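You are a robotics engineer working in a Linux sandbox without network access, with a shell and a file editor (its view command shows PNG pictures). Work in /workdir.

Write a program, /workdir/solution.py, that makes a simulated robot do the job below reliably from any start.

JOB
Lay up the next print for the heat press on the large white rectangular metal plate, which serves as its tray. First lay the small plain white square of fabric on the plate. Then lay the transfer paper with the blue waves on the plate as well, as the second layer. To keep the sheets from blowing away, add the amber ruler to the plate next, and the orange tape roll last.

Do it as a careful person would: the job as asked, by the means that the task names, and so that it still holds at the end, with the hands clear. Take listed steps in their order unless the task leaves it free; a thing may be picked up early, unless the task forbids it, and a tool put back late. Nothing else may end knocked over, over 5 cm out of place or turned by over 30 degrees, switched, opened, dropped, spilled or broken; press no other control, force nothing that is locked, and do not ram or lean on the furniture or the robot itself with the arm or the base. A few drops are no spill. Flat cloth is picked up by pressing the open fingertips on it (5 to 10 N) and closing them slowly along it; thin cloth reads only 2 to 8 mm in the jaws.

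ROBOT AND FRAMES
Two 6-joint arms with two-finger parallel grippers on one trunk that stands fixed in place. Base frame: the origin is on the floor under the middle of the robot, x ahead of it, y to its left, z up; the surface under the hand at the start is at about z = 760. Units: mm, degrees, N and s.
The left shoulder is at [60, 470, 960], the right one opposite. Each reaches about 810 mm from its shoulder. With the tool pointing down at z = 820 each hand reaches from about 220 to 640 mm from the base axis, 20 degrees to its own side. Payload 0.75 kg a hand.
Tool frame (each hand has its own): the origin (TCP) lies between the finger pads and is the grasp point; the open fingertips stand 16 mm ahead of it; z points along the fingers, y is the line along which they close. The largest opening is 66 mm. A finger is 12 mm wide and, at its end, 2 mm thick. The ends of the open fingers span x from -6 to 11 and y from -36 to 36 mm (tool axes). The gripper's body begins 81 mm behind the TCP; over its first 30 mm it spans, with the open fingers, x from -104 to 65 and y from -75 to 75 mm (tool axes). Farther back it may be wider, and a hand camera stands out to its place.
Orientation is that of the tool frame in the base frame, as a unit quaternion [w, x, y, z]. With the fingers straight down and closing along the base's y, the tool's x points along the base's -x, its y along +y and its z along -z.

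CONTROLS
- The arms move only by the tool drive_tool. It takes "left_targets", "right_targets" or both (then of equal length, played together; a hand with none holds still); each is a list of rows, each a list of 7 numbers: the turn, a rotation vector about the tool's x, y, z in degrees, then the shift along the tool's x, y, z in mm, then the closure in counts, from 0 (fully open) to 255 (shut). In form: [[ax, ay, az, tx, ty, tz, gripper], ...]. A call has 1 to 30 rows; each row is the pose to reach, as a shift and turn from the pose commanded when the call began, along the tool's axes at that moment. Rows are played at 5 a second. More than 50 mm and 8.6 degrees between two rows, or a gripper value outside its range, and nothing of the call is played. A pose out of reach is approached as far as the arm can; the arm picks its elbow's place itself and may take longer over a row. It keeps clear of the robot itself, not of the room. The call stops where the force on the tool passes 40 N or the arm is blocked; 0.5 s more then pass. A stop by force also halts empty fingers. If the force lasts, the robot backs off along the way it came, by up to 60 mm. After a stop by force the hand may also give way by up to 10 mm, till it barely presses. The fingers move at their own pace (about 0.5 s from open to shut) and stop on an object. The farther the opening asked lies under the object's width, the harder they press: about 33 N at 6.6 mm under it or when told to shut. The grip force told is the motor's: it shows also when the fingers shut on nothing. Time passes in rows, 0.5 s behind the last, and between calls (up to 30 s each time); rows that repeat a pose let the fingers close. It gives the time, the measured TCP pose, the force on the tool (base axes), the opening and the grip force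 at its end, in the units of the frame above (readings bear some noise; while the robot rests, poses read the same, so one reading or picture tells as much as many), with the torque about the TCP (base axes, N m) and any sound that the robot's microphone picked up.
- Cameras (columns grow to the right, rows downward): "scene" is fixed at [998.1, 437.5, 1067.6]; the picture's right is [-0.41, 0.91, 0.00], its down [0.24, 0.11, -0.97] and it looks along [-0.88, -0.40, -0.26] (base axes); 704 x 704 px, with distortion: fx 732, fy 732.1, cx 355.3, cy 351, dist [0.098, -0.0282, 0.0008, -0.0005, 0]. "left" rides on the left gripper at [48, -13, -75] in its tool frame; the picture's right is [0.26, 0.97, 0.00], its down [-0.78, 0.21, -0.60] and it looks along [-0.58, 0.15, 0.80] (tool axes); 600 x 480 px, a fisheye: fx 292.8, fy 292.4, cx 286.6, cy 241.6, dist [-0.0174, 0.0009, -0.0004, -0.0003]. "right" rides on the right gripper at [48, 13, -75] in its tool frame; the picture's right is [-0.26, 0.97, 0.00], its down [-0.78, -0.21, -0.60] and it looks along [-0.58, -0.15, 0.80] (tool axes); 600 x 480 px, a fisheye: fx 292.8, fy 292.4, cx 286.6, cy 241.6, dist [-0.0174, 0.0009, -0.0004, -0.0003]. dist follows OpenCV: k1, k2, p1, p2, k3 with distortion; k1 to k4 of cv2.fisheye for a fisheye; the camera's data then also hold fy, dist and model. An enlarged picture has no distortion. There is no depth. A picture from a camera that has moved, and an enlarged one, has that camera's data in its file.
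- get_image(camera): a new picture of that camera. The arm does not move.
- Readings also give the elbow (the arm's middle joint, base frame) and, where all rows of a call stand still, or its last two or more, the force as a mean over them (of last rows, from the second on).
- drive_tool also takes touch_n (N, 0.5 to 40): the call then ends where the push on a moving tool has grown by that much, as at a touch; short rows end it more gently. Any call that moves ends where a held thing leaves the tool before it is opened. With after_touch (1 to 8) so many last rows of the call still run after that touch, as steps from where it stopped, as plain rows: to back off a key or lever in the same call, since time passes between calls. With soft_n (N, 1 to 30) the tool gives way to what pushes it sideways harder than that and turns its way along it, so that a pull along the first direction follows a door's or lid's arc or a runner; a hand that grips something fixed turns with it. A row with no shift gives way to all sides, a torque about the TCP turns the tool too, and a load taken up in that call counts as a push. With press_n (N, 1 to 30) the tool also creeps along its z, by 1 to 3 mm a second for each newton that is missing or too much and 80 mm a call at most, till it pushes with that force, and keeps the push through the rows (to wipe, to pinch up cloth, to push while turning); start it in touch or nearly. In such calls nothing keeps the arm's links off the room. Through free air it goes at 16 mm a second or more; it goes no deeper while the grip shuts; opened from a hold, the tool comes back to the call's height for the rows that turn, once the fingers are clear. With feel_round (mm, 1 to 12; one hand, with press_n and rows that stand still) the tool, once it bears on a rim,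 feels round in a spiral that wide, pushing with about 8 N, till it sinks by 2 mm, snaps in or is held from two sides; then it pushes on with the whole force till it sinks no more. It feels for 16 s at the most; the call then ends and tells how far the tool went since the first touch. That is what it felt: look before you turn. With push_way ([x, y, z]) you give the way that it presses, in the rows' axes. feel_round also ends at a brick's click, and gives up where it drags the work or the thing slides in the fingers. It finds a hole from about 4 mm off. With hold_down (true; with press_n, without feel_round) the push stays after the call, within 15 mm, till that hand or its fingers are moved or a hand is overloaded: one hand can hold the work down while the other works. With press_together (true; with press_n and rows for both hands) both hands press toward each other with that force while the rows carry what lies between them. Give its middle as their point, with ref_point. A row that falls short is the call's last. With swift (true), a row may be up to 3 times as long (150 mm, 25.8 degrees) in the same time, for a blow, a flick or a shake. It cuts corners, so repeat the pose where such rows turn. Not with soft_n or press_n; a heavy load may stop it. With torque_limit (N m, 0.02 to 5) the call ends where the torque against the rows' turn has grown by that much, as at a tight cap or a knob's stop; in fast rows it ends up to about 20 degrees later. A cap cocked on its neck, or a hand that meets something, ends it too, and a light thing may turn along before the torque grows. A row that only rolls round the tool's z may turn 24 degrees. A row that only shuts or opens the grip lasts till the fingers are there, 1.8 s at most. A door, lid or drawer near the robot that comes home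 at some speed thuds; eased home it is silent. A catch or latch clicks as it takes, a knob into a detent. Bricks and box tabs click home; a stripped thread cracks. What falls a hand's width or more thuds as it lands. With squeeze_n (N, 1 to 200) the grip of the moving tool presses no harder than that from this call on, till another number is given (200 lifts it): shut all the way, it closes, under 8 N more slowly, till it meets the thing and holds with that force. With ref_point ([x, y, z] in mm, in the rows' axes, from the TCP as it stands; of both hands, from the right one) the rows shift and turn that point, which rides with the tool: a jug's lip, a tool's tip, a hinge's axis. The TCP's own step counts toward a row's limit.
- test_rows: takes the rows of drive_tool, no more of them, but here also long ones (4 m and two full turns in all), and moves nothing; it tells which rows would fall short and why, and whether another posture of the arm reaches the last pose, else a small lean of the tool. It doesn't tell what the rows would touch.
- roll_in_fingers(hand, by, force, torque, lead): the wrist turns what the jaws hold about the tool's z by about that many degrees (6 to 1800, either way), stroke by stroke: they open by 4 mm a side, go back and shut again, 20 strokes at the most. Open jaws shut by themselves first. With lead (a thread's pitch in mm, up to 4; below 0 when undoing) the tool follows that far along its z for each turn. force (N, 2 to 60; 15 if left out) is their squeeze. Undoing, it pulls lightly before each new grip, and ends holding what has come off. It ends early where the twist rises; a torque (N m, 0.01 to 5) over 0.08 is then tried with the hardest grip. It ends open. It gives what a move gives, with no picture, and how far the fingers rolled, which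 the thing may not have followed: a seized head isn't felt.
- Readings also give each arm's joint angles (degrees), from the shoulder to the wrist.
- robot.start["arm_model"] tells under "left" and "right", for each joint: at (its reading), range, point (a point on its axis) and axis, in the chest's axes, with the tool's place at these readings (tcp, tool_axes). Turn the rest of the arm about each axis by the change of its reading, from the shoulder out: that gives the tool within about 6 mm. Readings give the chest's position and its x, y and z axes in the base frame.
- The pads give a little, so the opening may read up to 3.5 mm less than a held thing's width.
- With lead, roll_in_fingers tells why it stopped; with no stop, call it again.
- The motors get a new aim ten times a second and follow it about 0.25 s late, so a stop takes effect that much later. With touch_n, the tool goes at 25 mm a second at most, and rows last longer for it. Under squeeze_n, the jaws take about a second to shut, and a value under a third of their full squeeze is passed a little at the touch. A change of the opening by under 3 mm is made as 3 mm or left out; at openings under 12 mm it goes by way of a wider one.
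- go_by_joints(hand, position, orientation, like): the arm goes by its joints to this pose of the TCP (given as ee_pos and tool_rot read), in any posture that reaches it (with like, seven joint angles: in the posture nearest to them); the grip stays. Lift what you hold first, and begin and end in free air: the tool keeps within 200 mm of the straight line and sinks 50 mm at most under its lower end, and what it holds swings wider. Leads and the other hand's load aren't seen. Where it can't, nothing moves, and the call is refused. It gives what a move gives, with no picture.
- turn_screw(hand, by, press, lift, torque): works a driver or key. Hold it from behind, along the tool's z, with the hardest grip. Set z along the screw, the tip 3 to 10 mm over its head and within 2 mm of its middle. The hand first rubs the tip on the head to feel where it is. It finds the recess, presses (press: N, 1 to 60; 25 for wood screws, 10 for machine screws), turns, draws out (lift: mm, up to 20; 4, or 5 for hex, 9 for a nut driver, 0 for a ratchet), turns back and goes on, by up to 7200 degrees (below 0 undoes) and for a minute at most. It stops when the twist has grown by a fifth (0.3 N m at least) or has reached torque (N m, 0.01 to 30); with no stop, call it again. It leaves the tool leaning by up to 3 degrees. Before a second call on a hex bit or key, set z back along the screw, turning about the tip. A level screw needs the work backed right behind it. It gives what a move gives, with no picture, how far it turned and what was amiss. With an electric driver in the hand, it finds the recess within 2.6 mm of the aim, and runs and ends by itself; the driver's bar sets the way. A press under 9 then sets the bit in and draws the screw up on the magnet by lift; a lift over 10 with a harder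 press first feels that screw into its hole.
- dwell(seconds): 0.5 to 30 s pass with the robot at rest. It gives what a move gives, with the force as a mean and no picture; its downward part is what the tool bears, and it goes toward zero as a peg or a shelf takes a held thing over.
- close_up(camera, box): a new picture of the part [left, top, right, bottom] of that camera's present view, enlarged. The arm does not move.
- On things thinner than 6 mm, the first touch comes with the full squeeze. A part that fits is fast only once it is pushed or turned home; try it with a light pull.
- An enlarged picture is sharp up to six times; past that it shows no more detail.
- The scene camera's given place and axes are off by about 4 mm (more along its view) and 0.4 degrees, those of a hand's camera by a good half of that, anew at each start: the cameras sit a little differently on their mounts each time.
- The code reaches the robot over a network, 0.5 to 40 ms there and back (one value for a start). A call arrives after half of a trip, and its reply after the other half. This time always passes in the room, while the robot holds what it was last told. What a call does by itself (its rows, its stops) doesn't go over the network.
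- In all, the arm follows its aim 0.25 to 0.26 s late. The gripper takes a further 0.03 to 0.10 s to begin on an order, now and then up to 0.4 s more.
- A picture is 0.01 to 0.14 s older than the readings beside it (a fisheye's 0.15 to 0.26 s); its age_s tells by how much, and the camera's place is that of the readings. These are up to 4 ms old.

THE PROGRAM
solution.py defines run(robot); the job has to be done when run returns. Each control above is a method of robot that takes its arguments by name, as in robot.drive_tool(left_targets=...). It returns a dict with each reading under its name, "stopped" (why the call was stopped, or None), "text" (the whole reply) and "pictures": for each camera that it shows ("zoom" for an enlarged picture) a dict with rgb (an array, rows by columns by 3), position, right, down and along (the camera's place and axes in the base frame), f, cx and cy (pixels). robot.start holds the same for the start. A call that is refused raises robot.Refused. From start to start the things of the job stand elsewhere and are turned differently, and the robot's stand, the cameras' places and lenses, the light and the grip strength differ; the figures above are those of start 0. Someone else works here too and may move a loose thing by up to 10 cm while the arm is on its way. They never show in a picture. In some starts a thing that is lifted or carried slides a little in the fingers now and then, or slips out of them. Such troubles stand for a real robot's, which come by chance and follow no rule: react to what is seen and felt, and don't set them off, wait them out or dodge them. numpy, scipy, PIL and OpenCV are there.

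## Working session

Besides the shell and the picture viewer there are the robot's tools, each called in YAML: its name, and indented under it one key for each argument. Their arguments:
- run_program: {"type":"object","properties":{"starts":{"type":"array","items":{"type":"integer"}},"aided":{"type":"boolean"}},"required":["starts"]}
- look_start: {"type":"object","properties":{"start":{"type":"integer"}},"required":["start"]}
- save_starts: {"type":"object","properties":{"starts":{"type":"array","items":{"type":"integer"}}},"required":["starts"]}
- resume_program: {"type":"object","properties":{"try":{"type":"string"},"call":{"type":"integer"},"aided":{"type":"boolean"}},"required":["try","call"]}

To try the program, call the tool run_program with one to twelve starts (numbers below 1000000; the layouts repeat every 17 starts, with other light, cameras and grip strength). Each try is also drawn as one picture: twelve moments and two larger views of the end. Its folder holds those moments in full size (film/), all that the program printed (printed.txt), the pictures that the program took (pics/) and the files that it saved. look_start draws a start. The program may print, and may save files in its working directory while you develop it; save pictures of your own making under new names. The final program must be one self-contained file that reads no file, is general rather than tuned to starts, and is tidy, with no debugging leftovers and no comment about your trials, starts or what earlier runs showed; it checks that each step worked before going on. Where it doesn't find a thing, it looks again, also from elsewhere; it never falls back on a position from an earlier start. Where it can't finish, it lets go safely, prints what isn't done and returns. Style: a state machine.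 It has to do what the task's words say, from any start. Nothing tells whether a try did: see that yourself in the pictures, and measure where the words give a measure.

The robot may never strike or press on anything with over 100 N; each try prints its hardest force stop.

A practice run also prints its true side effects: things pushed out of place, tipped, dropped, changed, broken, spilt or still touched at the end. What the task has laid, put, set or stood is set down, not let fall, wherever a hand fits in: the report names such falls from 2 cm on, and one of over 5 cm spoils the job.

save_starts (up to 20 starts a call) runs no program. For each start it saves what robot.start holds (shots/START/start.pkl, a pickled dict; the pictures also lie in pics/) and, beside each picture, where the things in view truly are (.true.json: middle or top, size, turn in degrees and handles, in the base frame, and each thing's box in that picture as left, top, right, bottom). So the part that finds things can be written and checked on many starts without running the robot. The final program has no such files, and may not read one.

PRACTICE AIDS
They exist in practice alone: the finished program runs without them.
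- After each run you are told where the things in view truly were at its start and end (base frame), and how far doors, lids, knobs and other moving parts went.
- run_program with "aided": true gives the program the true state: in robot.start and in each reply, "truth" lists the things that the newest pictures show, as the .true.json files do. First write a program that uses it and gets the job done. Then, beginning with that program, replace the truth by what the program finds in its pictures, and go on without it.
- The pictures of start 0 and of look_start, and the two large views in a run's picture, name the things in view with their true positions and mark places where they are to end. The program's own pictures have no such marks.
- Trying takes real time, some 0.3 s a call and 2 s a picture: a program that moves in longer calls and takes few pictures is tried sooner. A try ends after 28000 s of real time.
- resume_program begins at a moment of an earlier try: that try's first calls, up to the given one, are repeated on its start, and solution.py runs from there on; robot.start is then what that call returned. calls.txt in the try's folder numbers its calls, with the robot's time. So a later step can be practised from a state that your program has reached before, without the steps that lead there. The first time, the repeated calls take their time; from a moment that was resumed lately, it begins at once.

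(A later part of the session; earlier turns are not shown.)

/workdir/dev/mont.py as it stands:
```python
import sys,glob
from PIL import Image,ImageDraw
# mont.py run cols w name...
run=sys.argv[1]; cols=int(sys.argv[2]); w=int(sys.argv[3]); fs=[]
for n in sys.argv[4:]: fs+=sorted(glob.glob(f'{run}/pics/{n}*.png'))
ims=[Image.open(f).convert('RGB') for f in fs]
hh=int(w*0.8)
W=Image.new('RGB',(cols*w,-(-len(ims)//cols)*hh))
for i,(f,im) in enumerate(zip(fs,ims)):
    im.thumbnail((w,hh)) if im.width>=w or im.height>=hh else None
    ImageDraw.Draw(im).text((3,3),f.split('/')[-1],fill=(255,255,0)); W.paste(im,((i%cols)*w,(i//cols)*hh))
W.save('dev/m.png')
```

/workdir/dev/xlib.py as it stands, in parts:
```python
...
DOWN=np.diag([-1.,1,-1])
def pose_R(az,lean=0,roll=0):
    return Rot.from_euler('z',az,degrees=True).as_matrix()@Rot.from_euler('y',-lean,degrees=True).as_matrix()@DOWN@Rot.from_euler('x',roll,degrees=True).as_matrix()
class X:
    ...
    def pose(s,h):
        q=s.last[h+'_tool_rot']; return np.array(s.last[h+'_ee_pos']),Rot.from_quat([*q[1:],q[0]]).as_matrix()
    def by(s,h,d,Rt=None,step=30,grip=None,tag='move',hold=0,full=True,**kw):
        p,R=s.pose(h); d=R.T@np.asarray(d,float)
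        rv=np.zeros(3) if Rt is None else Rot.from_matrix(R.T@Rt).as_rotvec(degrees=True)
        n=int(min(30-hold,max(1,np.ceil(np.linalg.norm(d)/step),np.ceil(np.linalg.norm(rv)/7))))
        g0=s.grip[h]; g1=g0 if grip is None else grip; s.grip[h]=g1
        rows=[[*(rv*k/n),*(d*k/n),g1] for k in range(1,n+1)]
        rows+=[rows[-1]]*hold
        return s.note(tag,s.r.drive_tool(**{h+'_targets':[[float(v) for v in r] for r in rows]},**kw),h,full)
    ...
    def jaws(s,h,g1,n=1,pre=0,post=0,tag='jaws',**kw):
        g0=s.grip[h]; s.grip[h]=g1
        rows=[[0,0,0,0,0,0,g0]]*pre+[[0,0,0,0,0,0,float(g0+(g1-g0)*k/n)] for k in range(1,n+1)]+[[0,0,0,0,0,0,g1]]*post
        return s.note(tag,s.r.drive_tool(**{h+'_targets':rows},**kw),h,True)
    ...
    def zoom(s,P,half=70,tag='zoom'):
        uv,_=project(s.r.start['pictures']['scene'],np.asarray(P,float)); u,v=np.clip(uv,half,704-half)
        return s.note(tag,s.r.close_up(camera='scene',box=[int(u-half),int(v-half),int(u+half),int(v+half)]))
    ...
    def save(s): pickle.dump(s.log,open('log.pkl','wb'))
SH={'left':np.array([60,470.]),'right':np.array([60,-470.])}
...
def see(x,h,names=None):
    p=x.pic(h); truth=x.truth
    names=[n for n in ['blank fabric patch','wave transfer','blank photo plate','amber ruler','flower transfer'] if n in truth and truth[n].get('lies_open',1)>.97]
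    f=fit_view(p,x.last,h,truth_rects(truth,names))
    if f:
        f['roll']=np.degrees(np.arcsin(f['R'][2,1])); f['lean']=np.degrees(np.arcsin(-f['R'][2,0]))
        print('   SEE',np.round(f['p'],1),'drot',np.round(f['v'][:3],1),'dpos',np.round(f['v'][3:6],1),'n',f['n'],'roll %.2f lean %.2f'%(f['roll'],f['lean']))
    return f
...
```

```bash
cd /workdir; r=$(ls -d runs/* | tail -1); cut -c1-230 $r/printed.txt; python3 dev/mont.py $r 4 400 '*zoom'
```

```text
#1 move: t=2.4 pos=[440.8, -138.0, 858.8] f=[0.5, 1.3, 4.9] tq=[-0.27, 0.25, -0.03] w=50.0 ff=0.0 stop=
      mean [1.24, 1.78, 5.48]
   SEE [ 440.6 -139.2  858.4] drot [0.3 1.6 1.5] dpos [-0.2 -1.2 -0.4] n 153 roll 1.50 lean -0.09
#3 move: t=4.3 pos=[440.6, -138.8, 793.1] f=[2.2, 1.6, 6.4] tq=[-0.21, 0.33, -0.01] w=50.0 ff=0.0 stop=
      mean [2.27, 1.3, 5.69]
   SEE [ 440.3 -140.1  792.7] drot [0.2 1.4 1.3] dpos [-0.3 -1.3 -0.4] n 92 roll 0.15 lean -0.07
#5 move: t=5.9 pos=[440.1, -138.3, 783.0] f=[2.3, 1.7, 6.1] tq=[-0.18, 0.32, -0.02] w=50.0 ff=0.0 stop=
      mean [2.16, 1.2, 5.68]
   SEE [ 439.8 -139.7  782.6] drot [0.2 1.5 1.3] dpos [-0.3 -1.4 -0.4] n 86 roll 0.23 lean -0.00
#7 press: t=9.3 pos=[442.1, -137.3, 777.6] f=[7.7, 4.1, 13.0] tq=[-0.21, 0.63, 0.01] w=50.0 ff=0.1 stop=
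      mean [5.19, 3.74, 12.02]
   SEE [ 441.4 -138.9  777.1] drot [0.1 1.4 1.3] dpos [-0.7 -1.6 -0.5] n 80 roll -0.00 lean 0.72
#9 pinch: t=19.8 pos=[442.1, -135.6, 777.3] f=[0.2, 1.2, 12.1] tq=[-0.17, 0.08, -0.04] w=2.2 ff=33.2 stop=
      mean [-4.93, -3.51, 11.98]
   TRUTH {'name': 'blank fabric patch', 'centre': [443.0, -140.0, 770.0], 'top_z': 797.0, 'own_corners': [[417.0, -118.0, 762.0], [436.0, -170.0, 786.0], [462.0, -165.0, 766.0], [451.0, -124.0, 797.0]], 'lies_open': 0.37}
#12 lift: t=22.4 pos=[434.4, -142.8, 806.3] f=[4.6, 4.5, -8.7] tq=[0.05, -0.2, -0.03] w=2.2 ff=33.1 stop=
      mean [2.33, 2.46, -8.38]
   TRUTH {'name': 'blank fabric patch', 'centre': [435.0, -148.0, 796.0], 'top_z': 825.0, 'own_corners': [[413.0, -129.0, 772.0], [431.0, -178.0, 819.0], [456.0, -171.0, 780.0], [444.0, -130.0, 825.0]], 'lies_open': 0.35}
#15 down: t=24.2 pos=[444.3, -136.2, 802.7] f=[-13.0, -9.4, 4.1] tq=[-0.26, 0.2, 0.02] w=2.2 ff=32.8 stop=
      mean [-12.91, -11.14, 3.86]
#17 open: t=27.2 pos=[445.3, -135.8, 802.7] f=[-2.9, -3.1, 4.4] tq=[-0.33, 0.2, 0.01] w=50.3 ff=0.0 stop=
      mean [-9.72, -8.13, 3.24]
#19 lift: t=29.7 pos=[442.2, -139.0, 868.7] f=[0.8, 0.5, -8.6] tq=[0.13, -0.29, -0.01] w=50.3 ff=0.0 stop=
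   TRUTH {'name': 'blank fabric patch', 'centre': [445.0, -138.0, 769.0], 'top_z': 797.0, 'own_corners': [[398.0, -133.0, 761.0], [434.0, -179.0, 782.0], [477.0, -169.0, 761.0], [464.0, -87.0, 762.0]], 'lies_open': 0.68}
#22 move: t=31.1 pos=[445.7, -135.1, 864.6] f=[17.1, 16.0, -3.0] tq=[-0.26, 0.18, -0.01] w=65.9 ff=0.2 stop=
      mean [17.22, 16.18, -3.01]
   SEE [ 445.2 -137.   866.1] drot [0.1 1.5 1.2] dpos [-0.5 -1.9  1.5] n 67 roll 0.87 lean -0.79
#24 move: t=33.0 pos=[451.4, -131.1, 819.1] f=[3.2, 2.0, 5.0] tq=[-0.16, 0.31, 0.0] w=65.9 ff=0.0 stop=
      mean [2.62, 1.12, 5.28]
   SEE [ 451.  -133.6  819.1] drot [0.1 1.4 1.2] dpos [-0.4 -2.5  0. ] n 30 roll 0.38 lean 3.04
#26 move: t=34.4 pos=[443.7, -137.1, 786.6] f=[-13.3, -13.0, 2.9] tq=[0.27, -0.18, -0.04] w=65.9 ff=0.0 stop=
      mean [-12.33, -11.7, 2.63]
   SEE [ 442.9 -139.1  785.5] drot [0.5 1.2 1. ] dpos [-0.8 -2.  -1.1] n 23 roll 0.14 lean -0.21
#28 press: t=37.7 pos=[447.2, -133.3, 777.3] f=[-7.6, -6.5, 16.2] tq=[-0.13, 0.54, 0.01] w=65.9 ff=0.1 stop=
      mean [-10.21, -9.39, 13.23]
   SEE [ 446.1 -135.3  776.2] drot [0.6 1.1 0.9] dpos [-1.1 -2.  -1.1] n 18 roll 0.14 lean 0.98
#30 pinch: t=48.1 pos=[448.2, -128.7, 777.2] f=[-5.1, -3.0, 16.6] tq=[0.01, 0.06, -0.09] w=4.2 ff=6.2 stop=
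      mean [-5.95, -3.51, 15.98]
   TRUTH {'name': 'blank fabric patch', 'centre': [449.0, -132.0, 777.0], 'top_z': 811.0, 'own_corners': [[421.0, -131.0, 761.0], [422.0, -163.0, 799.0], [461.0, -140.0, 761.0], [475.0, -97.0, 776.0]], 'lies_open': 0.26}
#33 lift: t=50.7 pos=[439.7, -138.9, 799.2] f=[-0.8, 1.1, -9.3] tq=[0.17, -0.28, -0.03] w=2.1 ff=33.0 stop=
      mean [-0.11, 0.69, -9.25]
   TRUTH {'name': 'blank fabric patch', 'centre': [440.0, -143.0, 799.0], 'top_z': 835.0, 'own_corners': [[408.0, -154.0, 776.0], [415.0, -171.0, 825.0], [449.0, -149.0, 775.0], [463.0, -109.0, 797.0]], 'lies_open': 0.28}
#36 down: t=52.1 pos=[447.1, -136.5, 803.8] f=[-7.5, -5.7, -0.3] tq=[-0.26, 0.27, -0.04] w=2.1 ff=33.2 stop=
      mean [-7.86, -5.92, -0.66]
#38 open: t=55.1 pos=[448.8, -135.5, 804.4] f=[1.5, 0.8, 1.2] tq=[-0.18, 0.33, -0.01] w=65.9 ff=0.1 stop=
      mean [-5.62, -4.6, -0.08]
#40 lift: t=57.5 pos=[447.2, -137.7, 878.3] f=[1.1, 1.2, -7.9] tq=[0.24, -0.26, -0.01] w=65.9 ff=0.0 stop=
   TRUTH {'name': 'blank fabric patch', 'centre': [452.0, -143.0, 772.0], 'top_z': 791.0, 'own_corners': [[408.0, -138.0, 764.0], [444.0, -181.0, 761.0], [463.0, -170.0, 762.0], [476.0, -98.0, 762.0]], 'lies_open': 0.57}
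#43 move: t=59.7 pos=[324.1, -137.7, 857.1] f=[10.9, 13.4, -4.6] tq=[-0.27, 0.19, 0.05] w=50.0 ff=0.0 stop=
      mean [11.05, 13.11, -4.13]
   SEE [ 323.3 -140.2  856.6] drot [0.2 1.6 1.4] dpos [-0.8 -2.5 -0.5] n 119 roll 0.92 lean 0.12
#45 move: t=61.5 pos=[323.9, -132.3, 804.8] f=[2.2, 0.5, 5.9] tq=[-0.23, 0.24, -0.02] w=50.0 ff=0.0 stop=
      mean [1.15, 1.2, 5.72]
   SEE [ 324.  -134.7  804.9] drot [-0.2  1.7  1.3] dpos [ 0.1 -2.4  0.1] n 81 roll 0.06 lean 1.80
#47 move: t=63.2 pos=[319.3, -137.7, 782.6] f=[1.1, 1.0, 6.7] tq=[-0.28, 0.2, 0.0] w=50.0 ff=0.0 stop=
      mean [1.5, 1.6, 5.3]
   SEE [ 319.4 -140.2  782.5] drot [-0.1  1.6  1.1] dpos [ 0.1 -2.5 -0.1] n 76 roll -0.06 lean 0.19
#49 press: t=66.8 pos=[320.1, -136.3, 777.1] f=[0.2, -0.3, 14.3] tq=[-0.11, 0.49, 0.09] w=49.8 ff=0.1 stop=
      mean [-0.18, -0.9, 11.98]
   SEE [ 320.4 -138.7  776.8] drot [-0.2  1.5  1.2] dpos [ 0.3 -2.4 -0.3] n 74 roll -0.01 lean 0.68
#51 pinch: t=76.6 pos=[319.7, -134.7, 777.1] f=[-1.9, -1.8, 13.4] tq=[-0.21, 0.14, 0.03] w=0.0 ff=26.2 stop=
      mean [-3.36, -1.48, 12.59]
   TRUTH {'name': 'wave transfer', 'centre': [339.0, -152.0, 760.0], 'top_z': 763.0, 'own_corners': [[295.0, -97.0, 760.0], [283.0, -196.0, 763.0], [383.0, -208.0, 760.0], [394.0, -108.0, 760.0]], 'lies_open': 1.0}
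#54 lift: t=79.2 pos=[314.5, -144.5, 813.2] f=[1.0, -0.1, -9.0] tq=[0.28, -0.21, -0.02] w=0.0 ff=25.7 stop=
      mean [0.52, 0.07, -9.49]
   TRUTH {'name': 'wave transfer', 'centre': [333.0, -161.0, 761.0], 'top_z': 765.0, 'own_corners': [[289.0, -106.0, 765.0], [278.0, -205.0, 761.0], [377.0, -216.0, 760.0], [388.0, -116.0, 760.0]], 'lies_open': 1.0}
#57 move: t=80.8 pos=[330.4, -159.1, 849.7] f=[0.2, 1.5, -9.9] tq=[0.14, -0.27, 0.02] w=65.9 ff=0.1 stop=
      mean [0.25, 1.09, -9.2]
   SEE [ 329.8 -161.   849.2] drot [0.2 1.5 1.2] dpos [-0.6 -1.9 -0.5] n 131 roll 1.41 lean -0.90
#59 move: t=82.5 pos=[342.3, -152.7, 813.1] f=[2.3, 1.2, 6.7] tq=[-0.27, 0.27, -0.02] w=65.9 ff=0.1 stop=
      mean [2.18, 1.4, 5.66]
   SEE [ 344.8 -153.9  812.9] drot [-0.6  3.7  2.7] dpos [ 2.5 -1.2 -0.2] n 116 roll 1.33 lean 0.54
#61 move: t=84.6 pos=[331.1, -159.9, 783.3] f=[2.7, 0.5, 6.3] tq=[-0.24, 0.28, -0.04] w=65.9 ff=0.1 stop=
      mean [2.37, 1.48, 5.95]
   SEE [ 331.2 -162.4  782.7] drot [-0.   1.3  1. ] dpos [ 0.1 -2.5 -0.6] n 72 roll -1.52 lean 1.81
#63 press: t=88.0 pos=[332.9, -157.8, 778.4] f=[-1.5, -3.3, 18.2] tq=[0.3, 0.6, 0.08] w=65.8 ff=0.0 stop=
      mean [-2.31, -3.68, 16.23]
   SEE [ 333.1 -159.1  779.2] drot [-2.5  1.7  1.2] dpos [ 0.2 -1.3  0.8] n 78 roll -2.81 lean 0.79
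#65 pinch: t=94.9 pos=[333.5, -155.5, 777.5] f=[-5.3, -4.5, 17.4] tq=[0.01, 0.03, -0.02] w=0.0 ff=19.2 stop=
      mean [-4.17, -1.77, 16.67]
   TRUTH {'name': 'wave transfer', 'centre': [359.0, -178.0, 761.0], 'top_z': 763.0, 'own_corners': [[315.0, -122.0, 760.0], [303.0, -221.0, 760.0], [402.0, -233.0, 760.0], [414.0, -134.0, 762.0]], 'lies_open': 1.0}
#68 lift: t=97.5 pos=[326.2, -166.0, 809.8] f=[-0.5, -0.6, -9.3] tq=[0.29, -0.24, 0.05] w=0.0 ff=19.7 stop=
      mean [-0.4, -0.24, -9.62]
   TRUTH {'name': 'wave transfer', 'centre': [351.0, -187.0, 761.0], 'top_z': 764.0, 'own_corners': [[306.0, -132.0, 760.0], [296.0, -232.0, 762.0], [395.0, -242.0, 760.0], [406.0, -143.0, 760.0]], 'lies_open': 1.0}
```

View /workdir/dev/m.png

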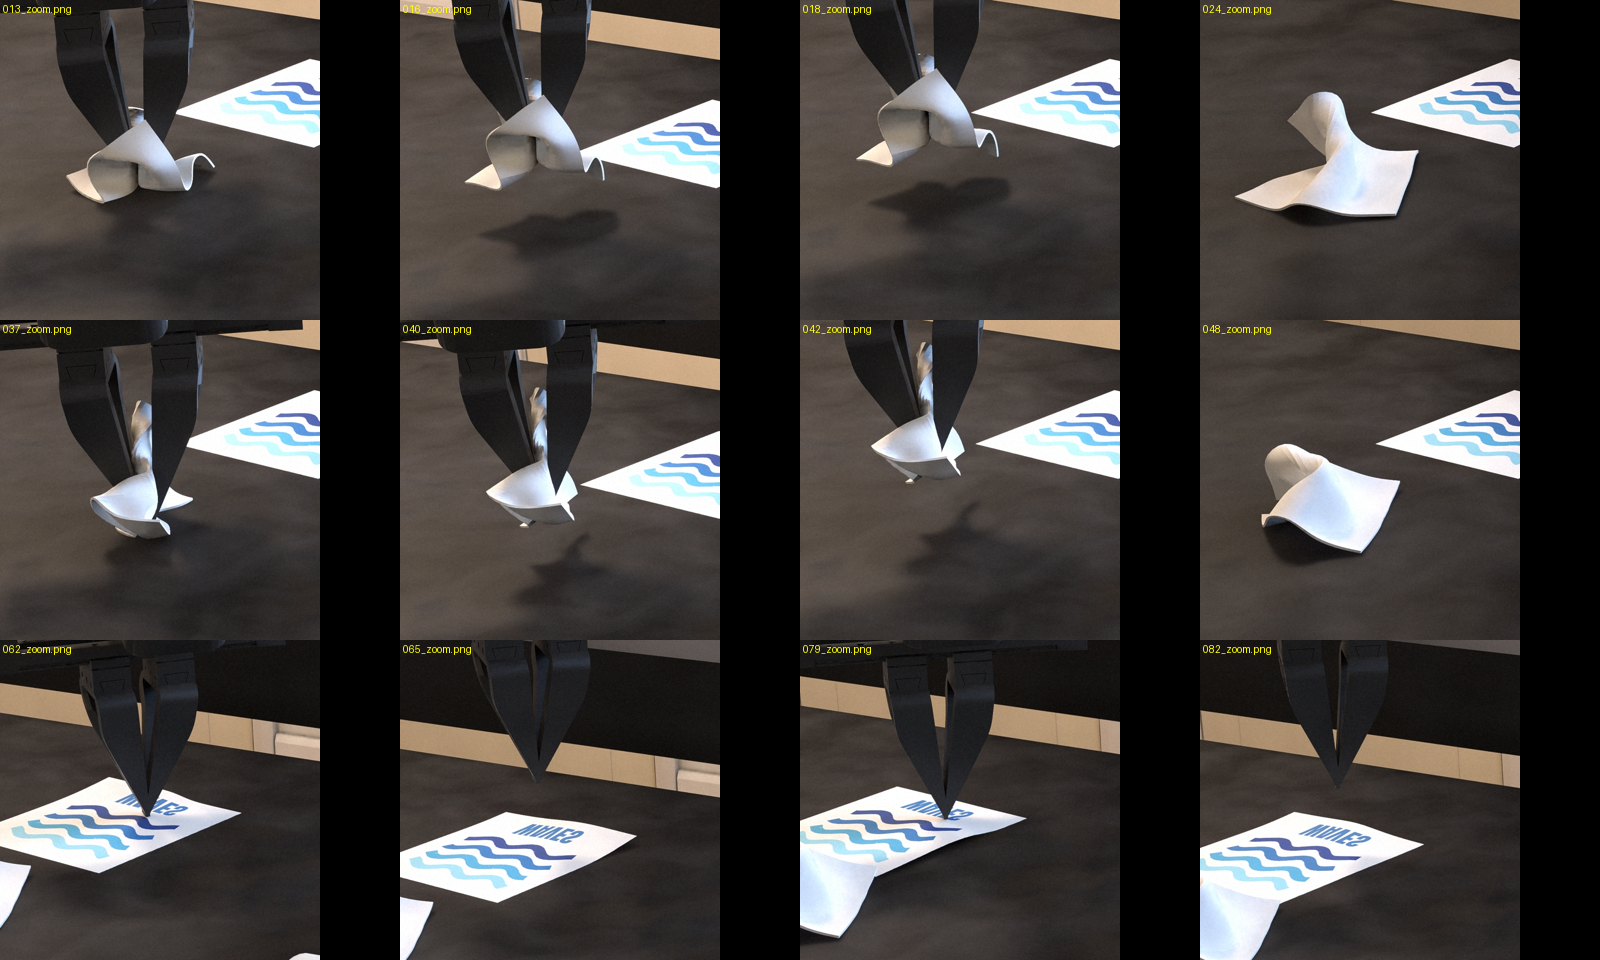

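```bash
cd /workdir; cat > dev/e3.py <<'E'
import os
def run(robot):
    print(os.getcwd())
    rng=np.random.default_rng(1); x=X(robot); rec=[]
    for h,sg in (('right',-1),('left',1)):
        p,_=x.pose(h); R=DOWN.copy(); home=p.copy()
        for i in range(45):
            if i%3==0:
                rad=rng.uniform(330,640); az=-sg*rng.uniform(15,50); lean=max(0,(rad-560)/3.2)+rng.uniform(0,5)
                P=np.r_[SH[h]+rad*np.array([np.cos(np.radians(az)),np.sin(np.radians(az))]),rng.uniform(880,930)]
                P[0]=max(P[0],330)
                Rn=pose_R(az+rng.uniform(-30,30),lean)
            elif i%3==1: P=p+[0,0,rng.choice([-25,25,-10,10])]; Rn=R
            else: P=p+rng.uniform(-12,12,3); Rn=R
            if i==44: P=np.array([330,sg*380,980.]); Rn=DOWN
            d=R.T@(P-p); rv=Rot.from_matrix(R.T@Rn).as_rotvec(degrees=True)
            n=int(max(2,np.ceil(np.linalg.norm(d)/30),np.ceil(np.linalg.norm(rv)/6)))
            rows=[[*map(float,rv*k/n),*map(float,d*k/n),0] for k in list(range(1,n+1))+[n]*4]
            rep=robot.drive_tool(**{h+'_targets':rows}); p,R=P,Rn
            rec.append((h,p.copy(),R.copy(),rep))
            if rep['stopped']: print(i,rep['stopped'])
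    pickle.dump((dict(robot.start,pictures=None),rec),open('log.pkl','wb'))
E
cat dev/geo.py dev/fit0.py dev/xlib.py dev/e3.py > solution.py
```

```text
(no output)
```

run_program:
  starts: [0,17]

```text
start 0: the program ran to its end; ended at 189 s after 90 calls; force stops 0; side effects: none; picture: runs/005_start0/film.png
truly, at the start (base frame, mm): blank fabric patch middle [440.0, -140.0, 761.0], its own corners [[397.0, -98.0, 761.0], [403.0, -188.0, 761.0], [483.0, -182.0, 761.0], [477.0, -92.0, 761.0]], 100% lying open; blank photo plate middle [339.0, 118.0, 761.0], turned 104.0 degrees; wave transfer middle [320.0, -140.0, 760.0], its own corners [[275.0, -86.0, 760.0], [266.0, -186.0, 760.0], [365.0, -194.0, 760.0], [374.0, -95.0, 760.0]], 100% lying open; amber ruler middle [454.0, 289.0, 761.0], turned 92.0 degrees; heat tape roll middle [335.0, 309.0, 766.0], turned -4.0 degrees; flower transfer middle [570.0, 420.0, 760.0], its own corners [[515.0, 464.0, 760.0], [526.0, 365.0, 760.0], [625.0, 375.0, 760.0], [615.0, 475.0, 760.0]], 100% lying open; lint roller middle [523.0, 204.0, 786.0], turned -86.0 degrees; sticky roll middle [526.0, 150.0, 786.0], turned to 0.0 degrees (shut 0.0, open 360.0)
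truly, at the end (base frame, mm): blank fabric patch middle [440.0, -140.0, 761.0], its own corners [[397.0, -98.0, 761.0], [403.0, -188.0, 761.0], [483.0, -182.0, 761.0], [477.0, -92.0, 761.0]], 100% lying open; blank photo plate middle [339.0, 118.0, 761.0], turned 104.0 degrees; wave transfer middle [320.0, -140.0, 760.0], its own corners [[275.0, -86.0, 760.0], [266.0, -186.0, 760.0], [365.0, -194.0, 760.0], [374.0, -95.0, 760.0]], 100% lying open; amber ruler middle [454.0, 289.0, 761.0], turned 92.0 degrees; heat tape roll middle [335.0, 309.0, 766.0], turned -4.0 degrees; lint roller middle [523.0, 204.0, 786.0], turned -86.0 degrees; flower transfer middle [570.0, 420.0, 760.0], its own corners [[515.0, 464.0, 760.0], [526.0, 365.0, 760.0], [625.0, 375.0, 760.0], [615.0, 475.0, 760.0]], 100% lying open; sticky roll middle [526.0, 150.0, 786.0], turned to 0.0 degrees (shut 0.0, open 360.0)
truly, parts that move: sticky roll turns from 0 (shut) to 360 (open) degrees: 0 at the start, 0 to 0 on the way, 0 at the end; heat press handle turns from 0 (shut) to 76 (open) degrees: -0 at the start, -0 to -0 on the way, -0 at the end
/workdir/runs/005_start0

start 17: the program ran to its end; ended at 190 s after 90 calls; force stops 0; side effects: none; picture: runs/005_start17/film.png
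truly, at the start (base frame, mm): blank fabric patch middle [440.0, -140.0, 761.0], its own corners [[397.0, -98.0, 761.0], [403.0, -188.0, 761.0], [483.0, -182.0, 761.0], [477.0, -92.0, 761.0]], 100% lying open; blank photo plate middle [339.0, 118.0, 761.0], turned 104.0 degrees; wave transfer middle [320.0, -140.0, 760.0], its own corners [[275.0, -86.0, 760.0], [266.0, -186.0, 760.0], [365.0, -194.0, 760.0], [374.0, -95.0, 760.0]], 100% lying open; amber ruler middle [454.0, 289.0, 761.0], turned 92.0 degrees; heat tape roll middle [335.0, 309.0, 766.0], turned -4.0 degrees; lint roller middle [523.0, 204.0, 786.0], turned -86.0 degrees; flower transfer middle [570.0, 420.0, 760.0], its own corners [[515.0, 464.0, 760.0], [526.0, 365.0, 760.0], [625.0, 375.0, 760.0], [615.0, 475.0, 760.0]], 100% lying open; sticky roll middle [526.0, 150.0, 786.0], turned to 0.0 degrees (shut 0.0, open 360.0)
truly, at the end (base frame, mm): blank fabric patch middle [440.0, -140.0, 761.0], its own corners [[397.0, -98.0, 761.0], [403.0, -188.0, 761.0], [483.0, -182.0, 761.0], [477.0, -92.0, 761.0]], 100% lying open; blank photo plate middle [339.0, 118.0, 761.0], turned 104.0 degrees; wave transfer middle [320.0, -140.0, 760.0], its own corners [[275.0, -86.0, 760.0], [266.0, -186.0, 760.0], [365.0, -194.0, 760.0], [374.0, -95.0, 760.0]], 100% lying open; amber ruler middle [454.0, 289.0, 761.0], turned 92.0 degrees; heat tape roll middle [335.0, 309.0, 766.0], turned -4.0 degrees; lint roller middle [523.0, 204.0, 786.0], turned -86.0 degrees; flower transfer middle [570.0, 420.0, 760.0], its own corners [[515.0, 464.0, 760.0], [526.0, 365.0, 760.0], [625.0, 375.0, 760.0], [615.0, 475.0, 760.0]], 100% lying open; sticky roll middle [526.0, 150.0, 786.0], turned to 0.0 degrees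 (shut 0.0, open 360.0)
truly, parts that move: sticky roll turns from 0 (shut) to 360 (open) degrees: 0 at the start, 0 to 0 on the way, 0 at the end
/workdir/runs/005_start17
```

```bash
cd /workdir; ls runs
```

```text
002_start2
003_start4
004_start0
005_start0
005_start17
```

```bash
cd /workdir; cat > dev/an2.py <<'E'
import pickle,numpy as np,sys
from scipy.spatial.transform import Rotation as Rot
from scipy.optimize import least_squares
np.set_printoptions(precision=2,suppress=True,linewidth=200)
IDX=[0,1,3,4,5,6]
def fk(m,q):
    R=np.eye(3);t=np.zeros(3);ax=[];pt=[]
    for i in IDX:
        a=np.array(m['axis'][i]);a/=np.linalg.norm(a);p=np.array(m['point'][i])+[0,0,960]
        ax.append(R@a);pt.append(R@p+t)
        D=Rot.from_rotvec(a*np.radians(q[IDX.index(i)]-m['at'][i])).as_matrix()
        t=t+R@(p-D@p);R=R@D
    P=R@(np.array(m['tcp'])+[0,0,960])+t; ax=np.array(ax)
    return P,R@np.array(m['tool_axes']).T,np.vstack([np.cross(ax,P-np.array(pt)).T/1000,ax.T])
def ik(m,P,R,q):
    q=np.array(q,float)
    for _ in range(20):
        p,r,J=fk(m,q); e=np.r_[(P-p)/1000,Rot.from_matrix(R@r.T).as_rotvec()]
        q+=np.degrees(np.linalg.solve(J.T@J+1e-6*np.eye(6),J.T@e))
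    return q
if __name__=='__main__':
  import glob
  for run in sys.argv[1:]:
    st,rec=pickle.load(open(run+'/log.pkl','rb'))
    for h in ('right','left'):
        m=st['arm_model'][h]; DQ=[];TAU=[];E=[];MV=[];prev=None
        for hh,P,R,rep in rec:
            if hh!=h: continue
            q=np.array(rep[h+'_joint angles'])[IDX]; p,r,J=fk(m,q); E.append(p-rep[h+'_ee_pos'])
            qc=ik(m,P,R,q); DQ.append(qc-q); TAU.append(J.T@np.r_[rep[h+'_mean force'],rep[h+'_wrist_torque']]); MV.append(qc-(prev if prev is not None else qc)); prev=qc
        DQ,TAU,MV=map(np.array,(DQ,TAU,MV))
        print(run,h,'fk err',np.abs(E).max(0))
        for j in range(6):
            A=np.c_[TAU[:,j],np.ones(len(TAU))]; c,*_=np.linalg.lstsq(A,DQ[:,j],rcond=None)
            big=abs(MV[:,j])>4
            pos=big&(MV[:,j]>0);neg=big&(MV[:,j]<0)
            print('  j',j,'dq/tau',c,'res %.2f'%np.std(A@c-DQ[:,j]),'| +move dq %.2f±%.2f tau %.2f | -move dq %.2f±%.2f tau %.2f'%(DQ[pos,j].mean(),DQ[pos,j].std(),TAU[pos,j].mean(),DQ[neg,j].mean(),DQ[neg,j].std(),TAU[neg,j].mean()) if pos.any() and neg.any() else '')
E
python3 dev/an2.py runs/005_start0 runs/005_start17
```

```text
runs/005_start0 right fk err [0.76 0.67 0.6 ]
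  j 0 dq/tau [-0.3   0.02] res 0.12 | +move dq 0.13±0.16 tau 0.01 | -move dq -0.14±0.09 tau 0.16
  j 1 dq/tau [-0.15 -0.34] res 1.09 | +move dq 0.44±0.36 tau 1.83 | -move dq -1.29±0.28 tau 0.27
  j 2 dq/tau [-0.07  0.74] res 0.41 | +move dq 1.01±0.18 tau -4.10 | -move dq 0.30±0.52 tau 5.72
  j 3 dq/tau [-0.47 -0.2 ] res 0.19 | +move dq -0.25±0.20 tau 0.08 | -move dq -0.30±0.16 tau 0.07
  j 4 dq/tau [ 0.03 -1.1 ] res 0.28 | +move dq -0.93±0.24 tau 2.21 | -move dq -1.32±0.19 tau -1.98
  j 5 dq/tau [-2.18  0.25] res 0.25 | +move dq 0.53±0.15 tau -0.01 | -move dq 0.13±0.18 tau -0.01
runs/005_start0 left fk err [0.54 0.55 0.86]
  j 0 dq/tau [-0.15  0.01] res 0.12 | +move dq 0.16±0.08 tau -0.25 | -move dq -0.11±0.10 tau 0.26
  j 1 dq/tau [ 0.06 -0.96] res 0.83 | +move dq -0.15±0.31 tau 3.06 | -move dq -1.37±0.45 tau 0.14
  j 2 dq/tau [-0.05  0.5 ] res 0.52 | +move dq 0.49±0.26 tau -4.02 | -move dq 0.33±0.49 tau 7.36
  j 3 dq/tau [-0.69  0.19] res 0.11 | +move dq 0.33±0.10 tau -0.15 | -move dq 0.02±0.14 tau 0.09
  j 4 dq/tau [ 0.01 -0.82] res 0.40 | +move dq -0.65±0.32 tau 1.98 | -move dq -1.00±0.30 tau -0.84
  j 5 dq/tau [0.74 0.06] res 0.20 | +move dq 0.18±0.27 tau -0.00 | -move dq -0.03±0.10 tau -0.00
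runs/005_start17 right fk err [0.73 0.46 0.9 ]
  j 0 dq/tau [-0.47  0.01] res 0.12 | +move dq 0.15±0.09 tau -0.09 | -move dq -0.09±0.18 tau 0.15
  j 1 dq/tau [-0.19 -0.14] res 1.06 | +move dq 0.60±0.33 tau 1.69 | -move dq -1.04±0.28 tau 0.25
  j 2 dq/tau [-0.07  0.47] res 0.31 | +move dq 0.73±0.22 tau -4.02 | -move dq 0.15±0.44 tau 5.55
  j 3 dq/tau [-0.87 -0.2 ] res 0.20 | +move dq -0.19±0.35 tau 0.12 | -move dq -0.44±0.11 tau 0.13
  j 4 dq/tau [ 0.04 -0.93] res 0.25 | +move dq -0.80±0.28 tau 2.02 | -move dq -1.17±0.19 tau -1.87
  j 5 dq/tau [-1.89  0.12] res 0.24 | +move dq 0.49±0.12 tau -0.02 | -move dq -0.03±0.26 tau 0.02
runs/005_start17 left fk err [0.49 0.7  0.69]
  j 0 dq/tau [-0.19  0.04] res 0.14 | +move dq 0.16±0.08 tau -0.28 | -move dq -0.09±0.08 tau 0.19
  j 1 dq/tau [ 0.06 -1.04] res 0.87 | +move dq -0.14±0.23 tau 2.88 | -move dq -1.56±0.51 tau 0.06
  j 2 dq/tau [-0.06  0.52] res 0.35 | +move dq 0.71±0.34 tau -3.61 | -move dq 0.18±0.35 tau 7.13
  j 3 dq/tau [-0.49  0.07] res 0.14 | +move dq 0.13±0.10 tau -0.14 | -move dq -0.02±0.10 tau 0.09
  j 4 dq/tau [ 0.01 -0.79] res 0.28 | +move dq -0.60±0.24 tau 1.87 | -move dq -0.82±0.24 tau -0.47
  j 5 dq/tau [-1.22  0.15] res 0.18 | +move dq 0.34±0.13 tau -0.01 | -move dq 0.06±0.11 tau 0.00
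```

```bash
cd /workdir; cat >> dev/xlib.py <<'E'
import os
START=int(os.getcwd().split('start')[-1]) if 'start' in os.getcwd() else 0
def counts(w): return float(np.clip((66-w)/66*255,0,255))
def frame(t):
    c=np.array(t['own_corners']); e=c[2]-c[1]+c[3]-c[0]; a=np.arctan2(e[1],e[0])
    return c.mean(0),np.degrees(a),np.array([np.cos(a),np.sin(a),0]),np.array([-np.sin(a),np.cos(a),0])
def quiet(x,fn,*a,**k):
    import io,contextlib
    with contextlib.redirect_stdout(io.StringIO()): return fn(*a,**k)
def brief(x,name,tag):
    t=x.truth[name]; c=np.array(t['own_corners']); print('   ',tag,'c',t['centre'],'top',t['top_z'],'open',t['lies_open'],'cz',c[:,2],'yaw %.0f'%frame(t)[1])
def approach(x,h,P,R,g):
    P=np.r_[P[:2],760]
    quiet(x,x.to,h,P+[0,0,100],R,grip=g,hold=2)
    quiet(x,x.to,h,P+[0,0,60],R,hold=2)
    quiet(x,servo,x,h,P+[0,0,35],R); quiet(x,servo,x,h,P+[0,0,21],R)
E
cat > dev/e4.py <<'E'
def run(robot):
    x=X(robot); h='right'; name='wave transfer'
    V=[[(0,0,90,40,10,0),(0,0,90,60,22,0)],
       [(40,0,0,40,8,0),(40,0,0,30,15,0)],
       [(32,-32,-45+90,24,8,0),(32,32,45,30,15,0)],
       [(-43,0,90,44,8,.3),(-43,0,90,44,8,-.3)]][START//17%4]
    for (u,v,daz,w,press,roll) in V:
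        c,a,eu,ev=frame(x.truth[name]); P=c+u*eu+v*ev; R=pose_R(a+daz,0,roll)
        print('VAR',u,v,daz,w,press,roll); brief(x,name,'before')
        approach(x,h,P,R,counts(w))
        x.jaws(h,counts(w),n=10,press_n=press,tag='press'); f=see(x,h)
        x.jaws(h,counts(w/2),n=5,press_n=press,tag='half'); x.zoom(c); brief(x,name,'half')
        x.jaws(h,255,n=5,post=2,press_n=press,tag='pinch'); x.zoom(c); brief(x,name,'shut')
        x.by(h,[0,0,50+press],step=12,tag='lift',hold=2); x.zoom(c+[0,0,10]); brief(x,name,'lift')
        if x.last[h+'_width']>.3 or x.truth[name]['top_z']>780:
            quiet(x,x.to,h,np.r_[P[:2],780],it=2,step=10,hold=1)
            x.jaws(h,counts(w),n=5,tag='open')
            quiet(x,x.by,h,[0,0,90],step=20,hold=2); x.zoom(c); brief(x,name,'after')
    x.save()
E
cat dev/geo.py dev/fit0.py dev/xlib.py dev/e4.py > solution.py
```

```text
(no output)
```

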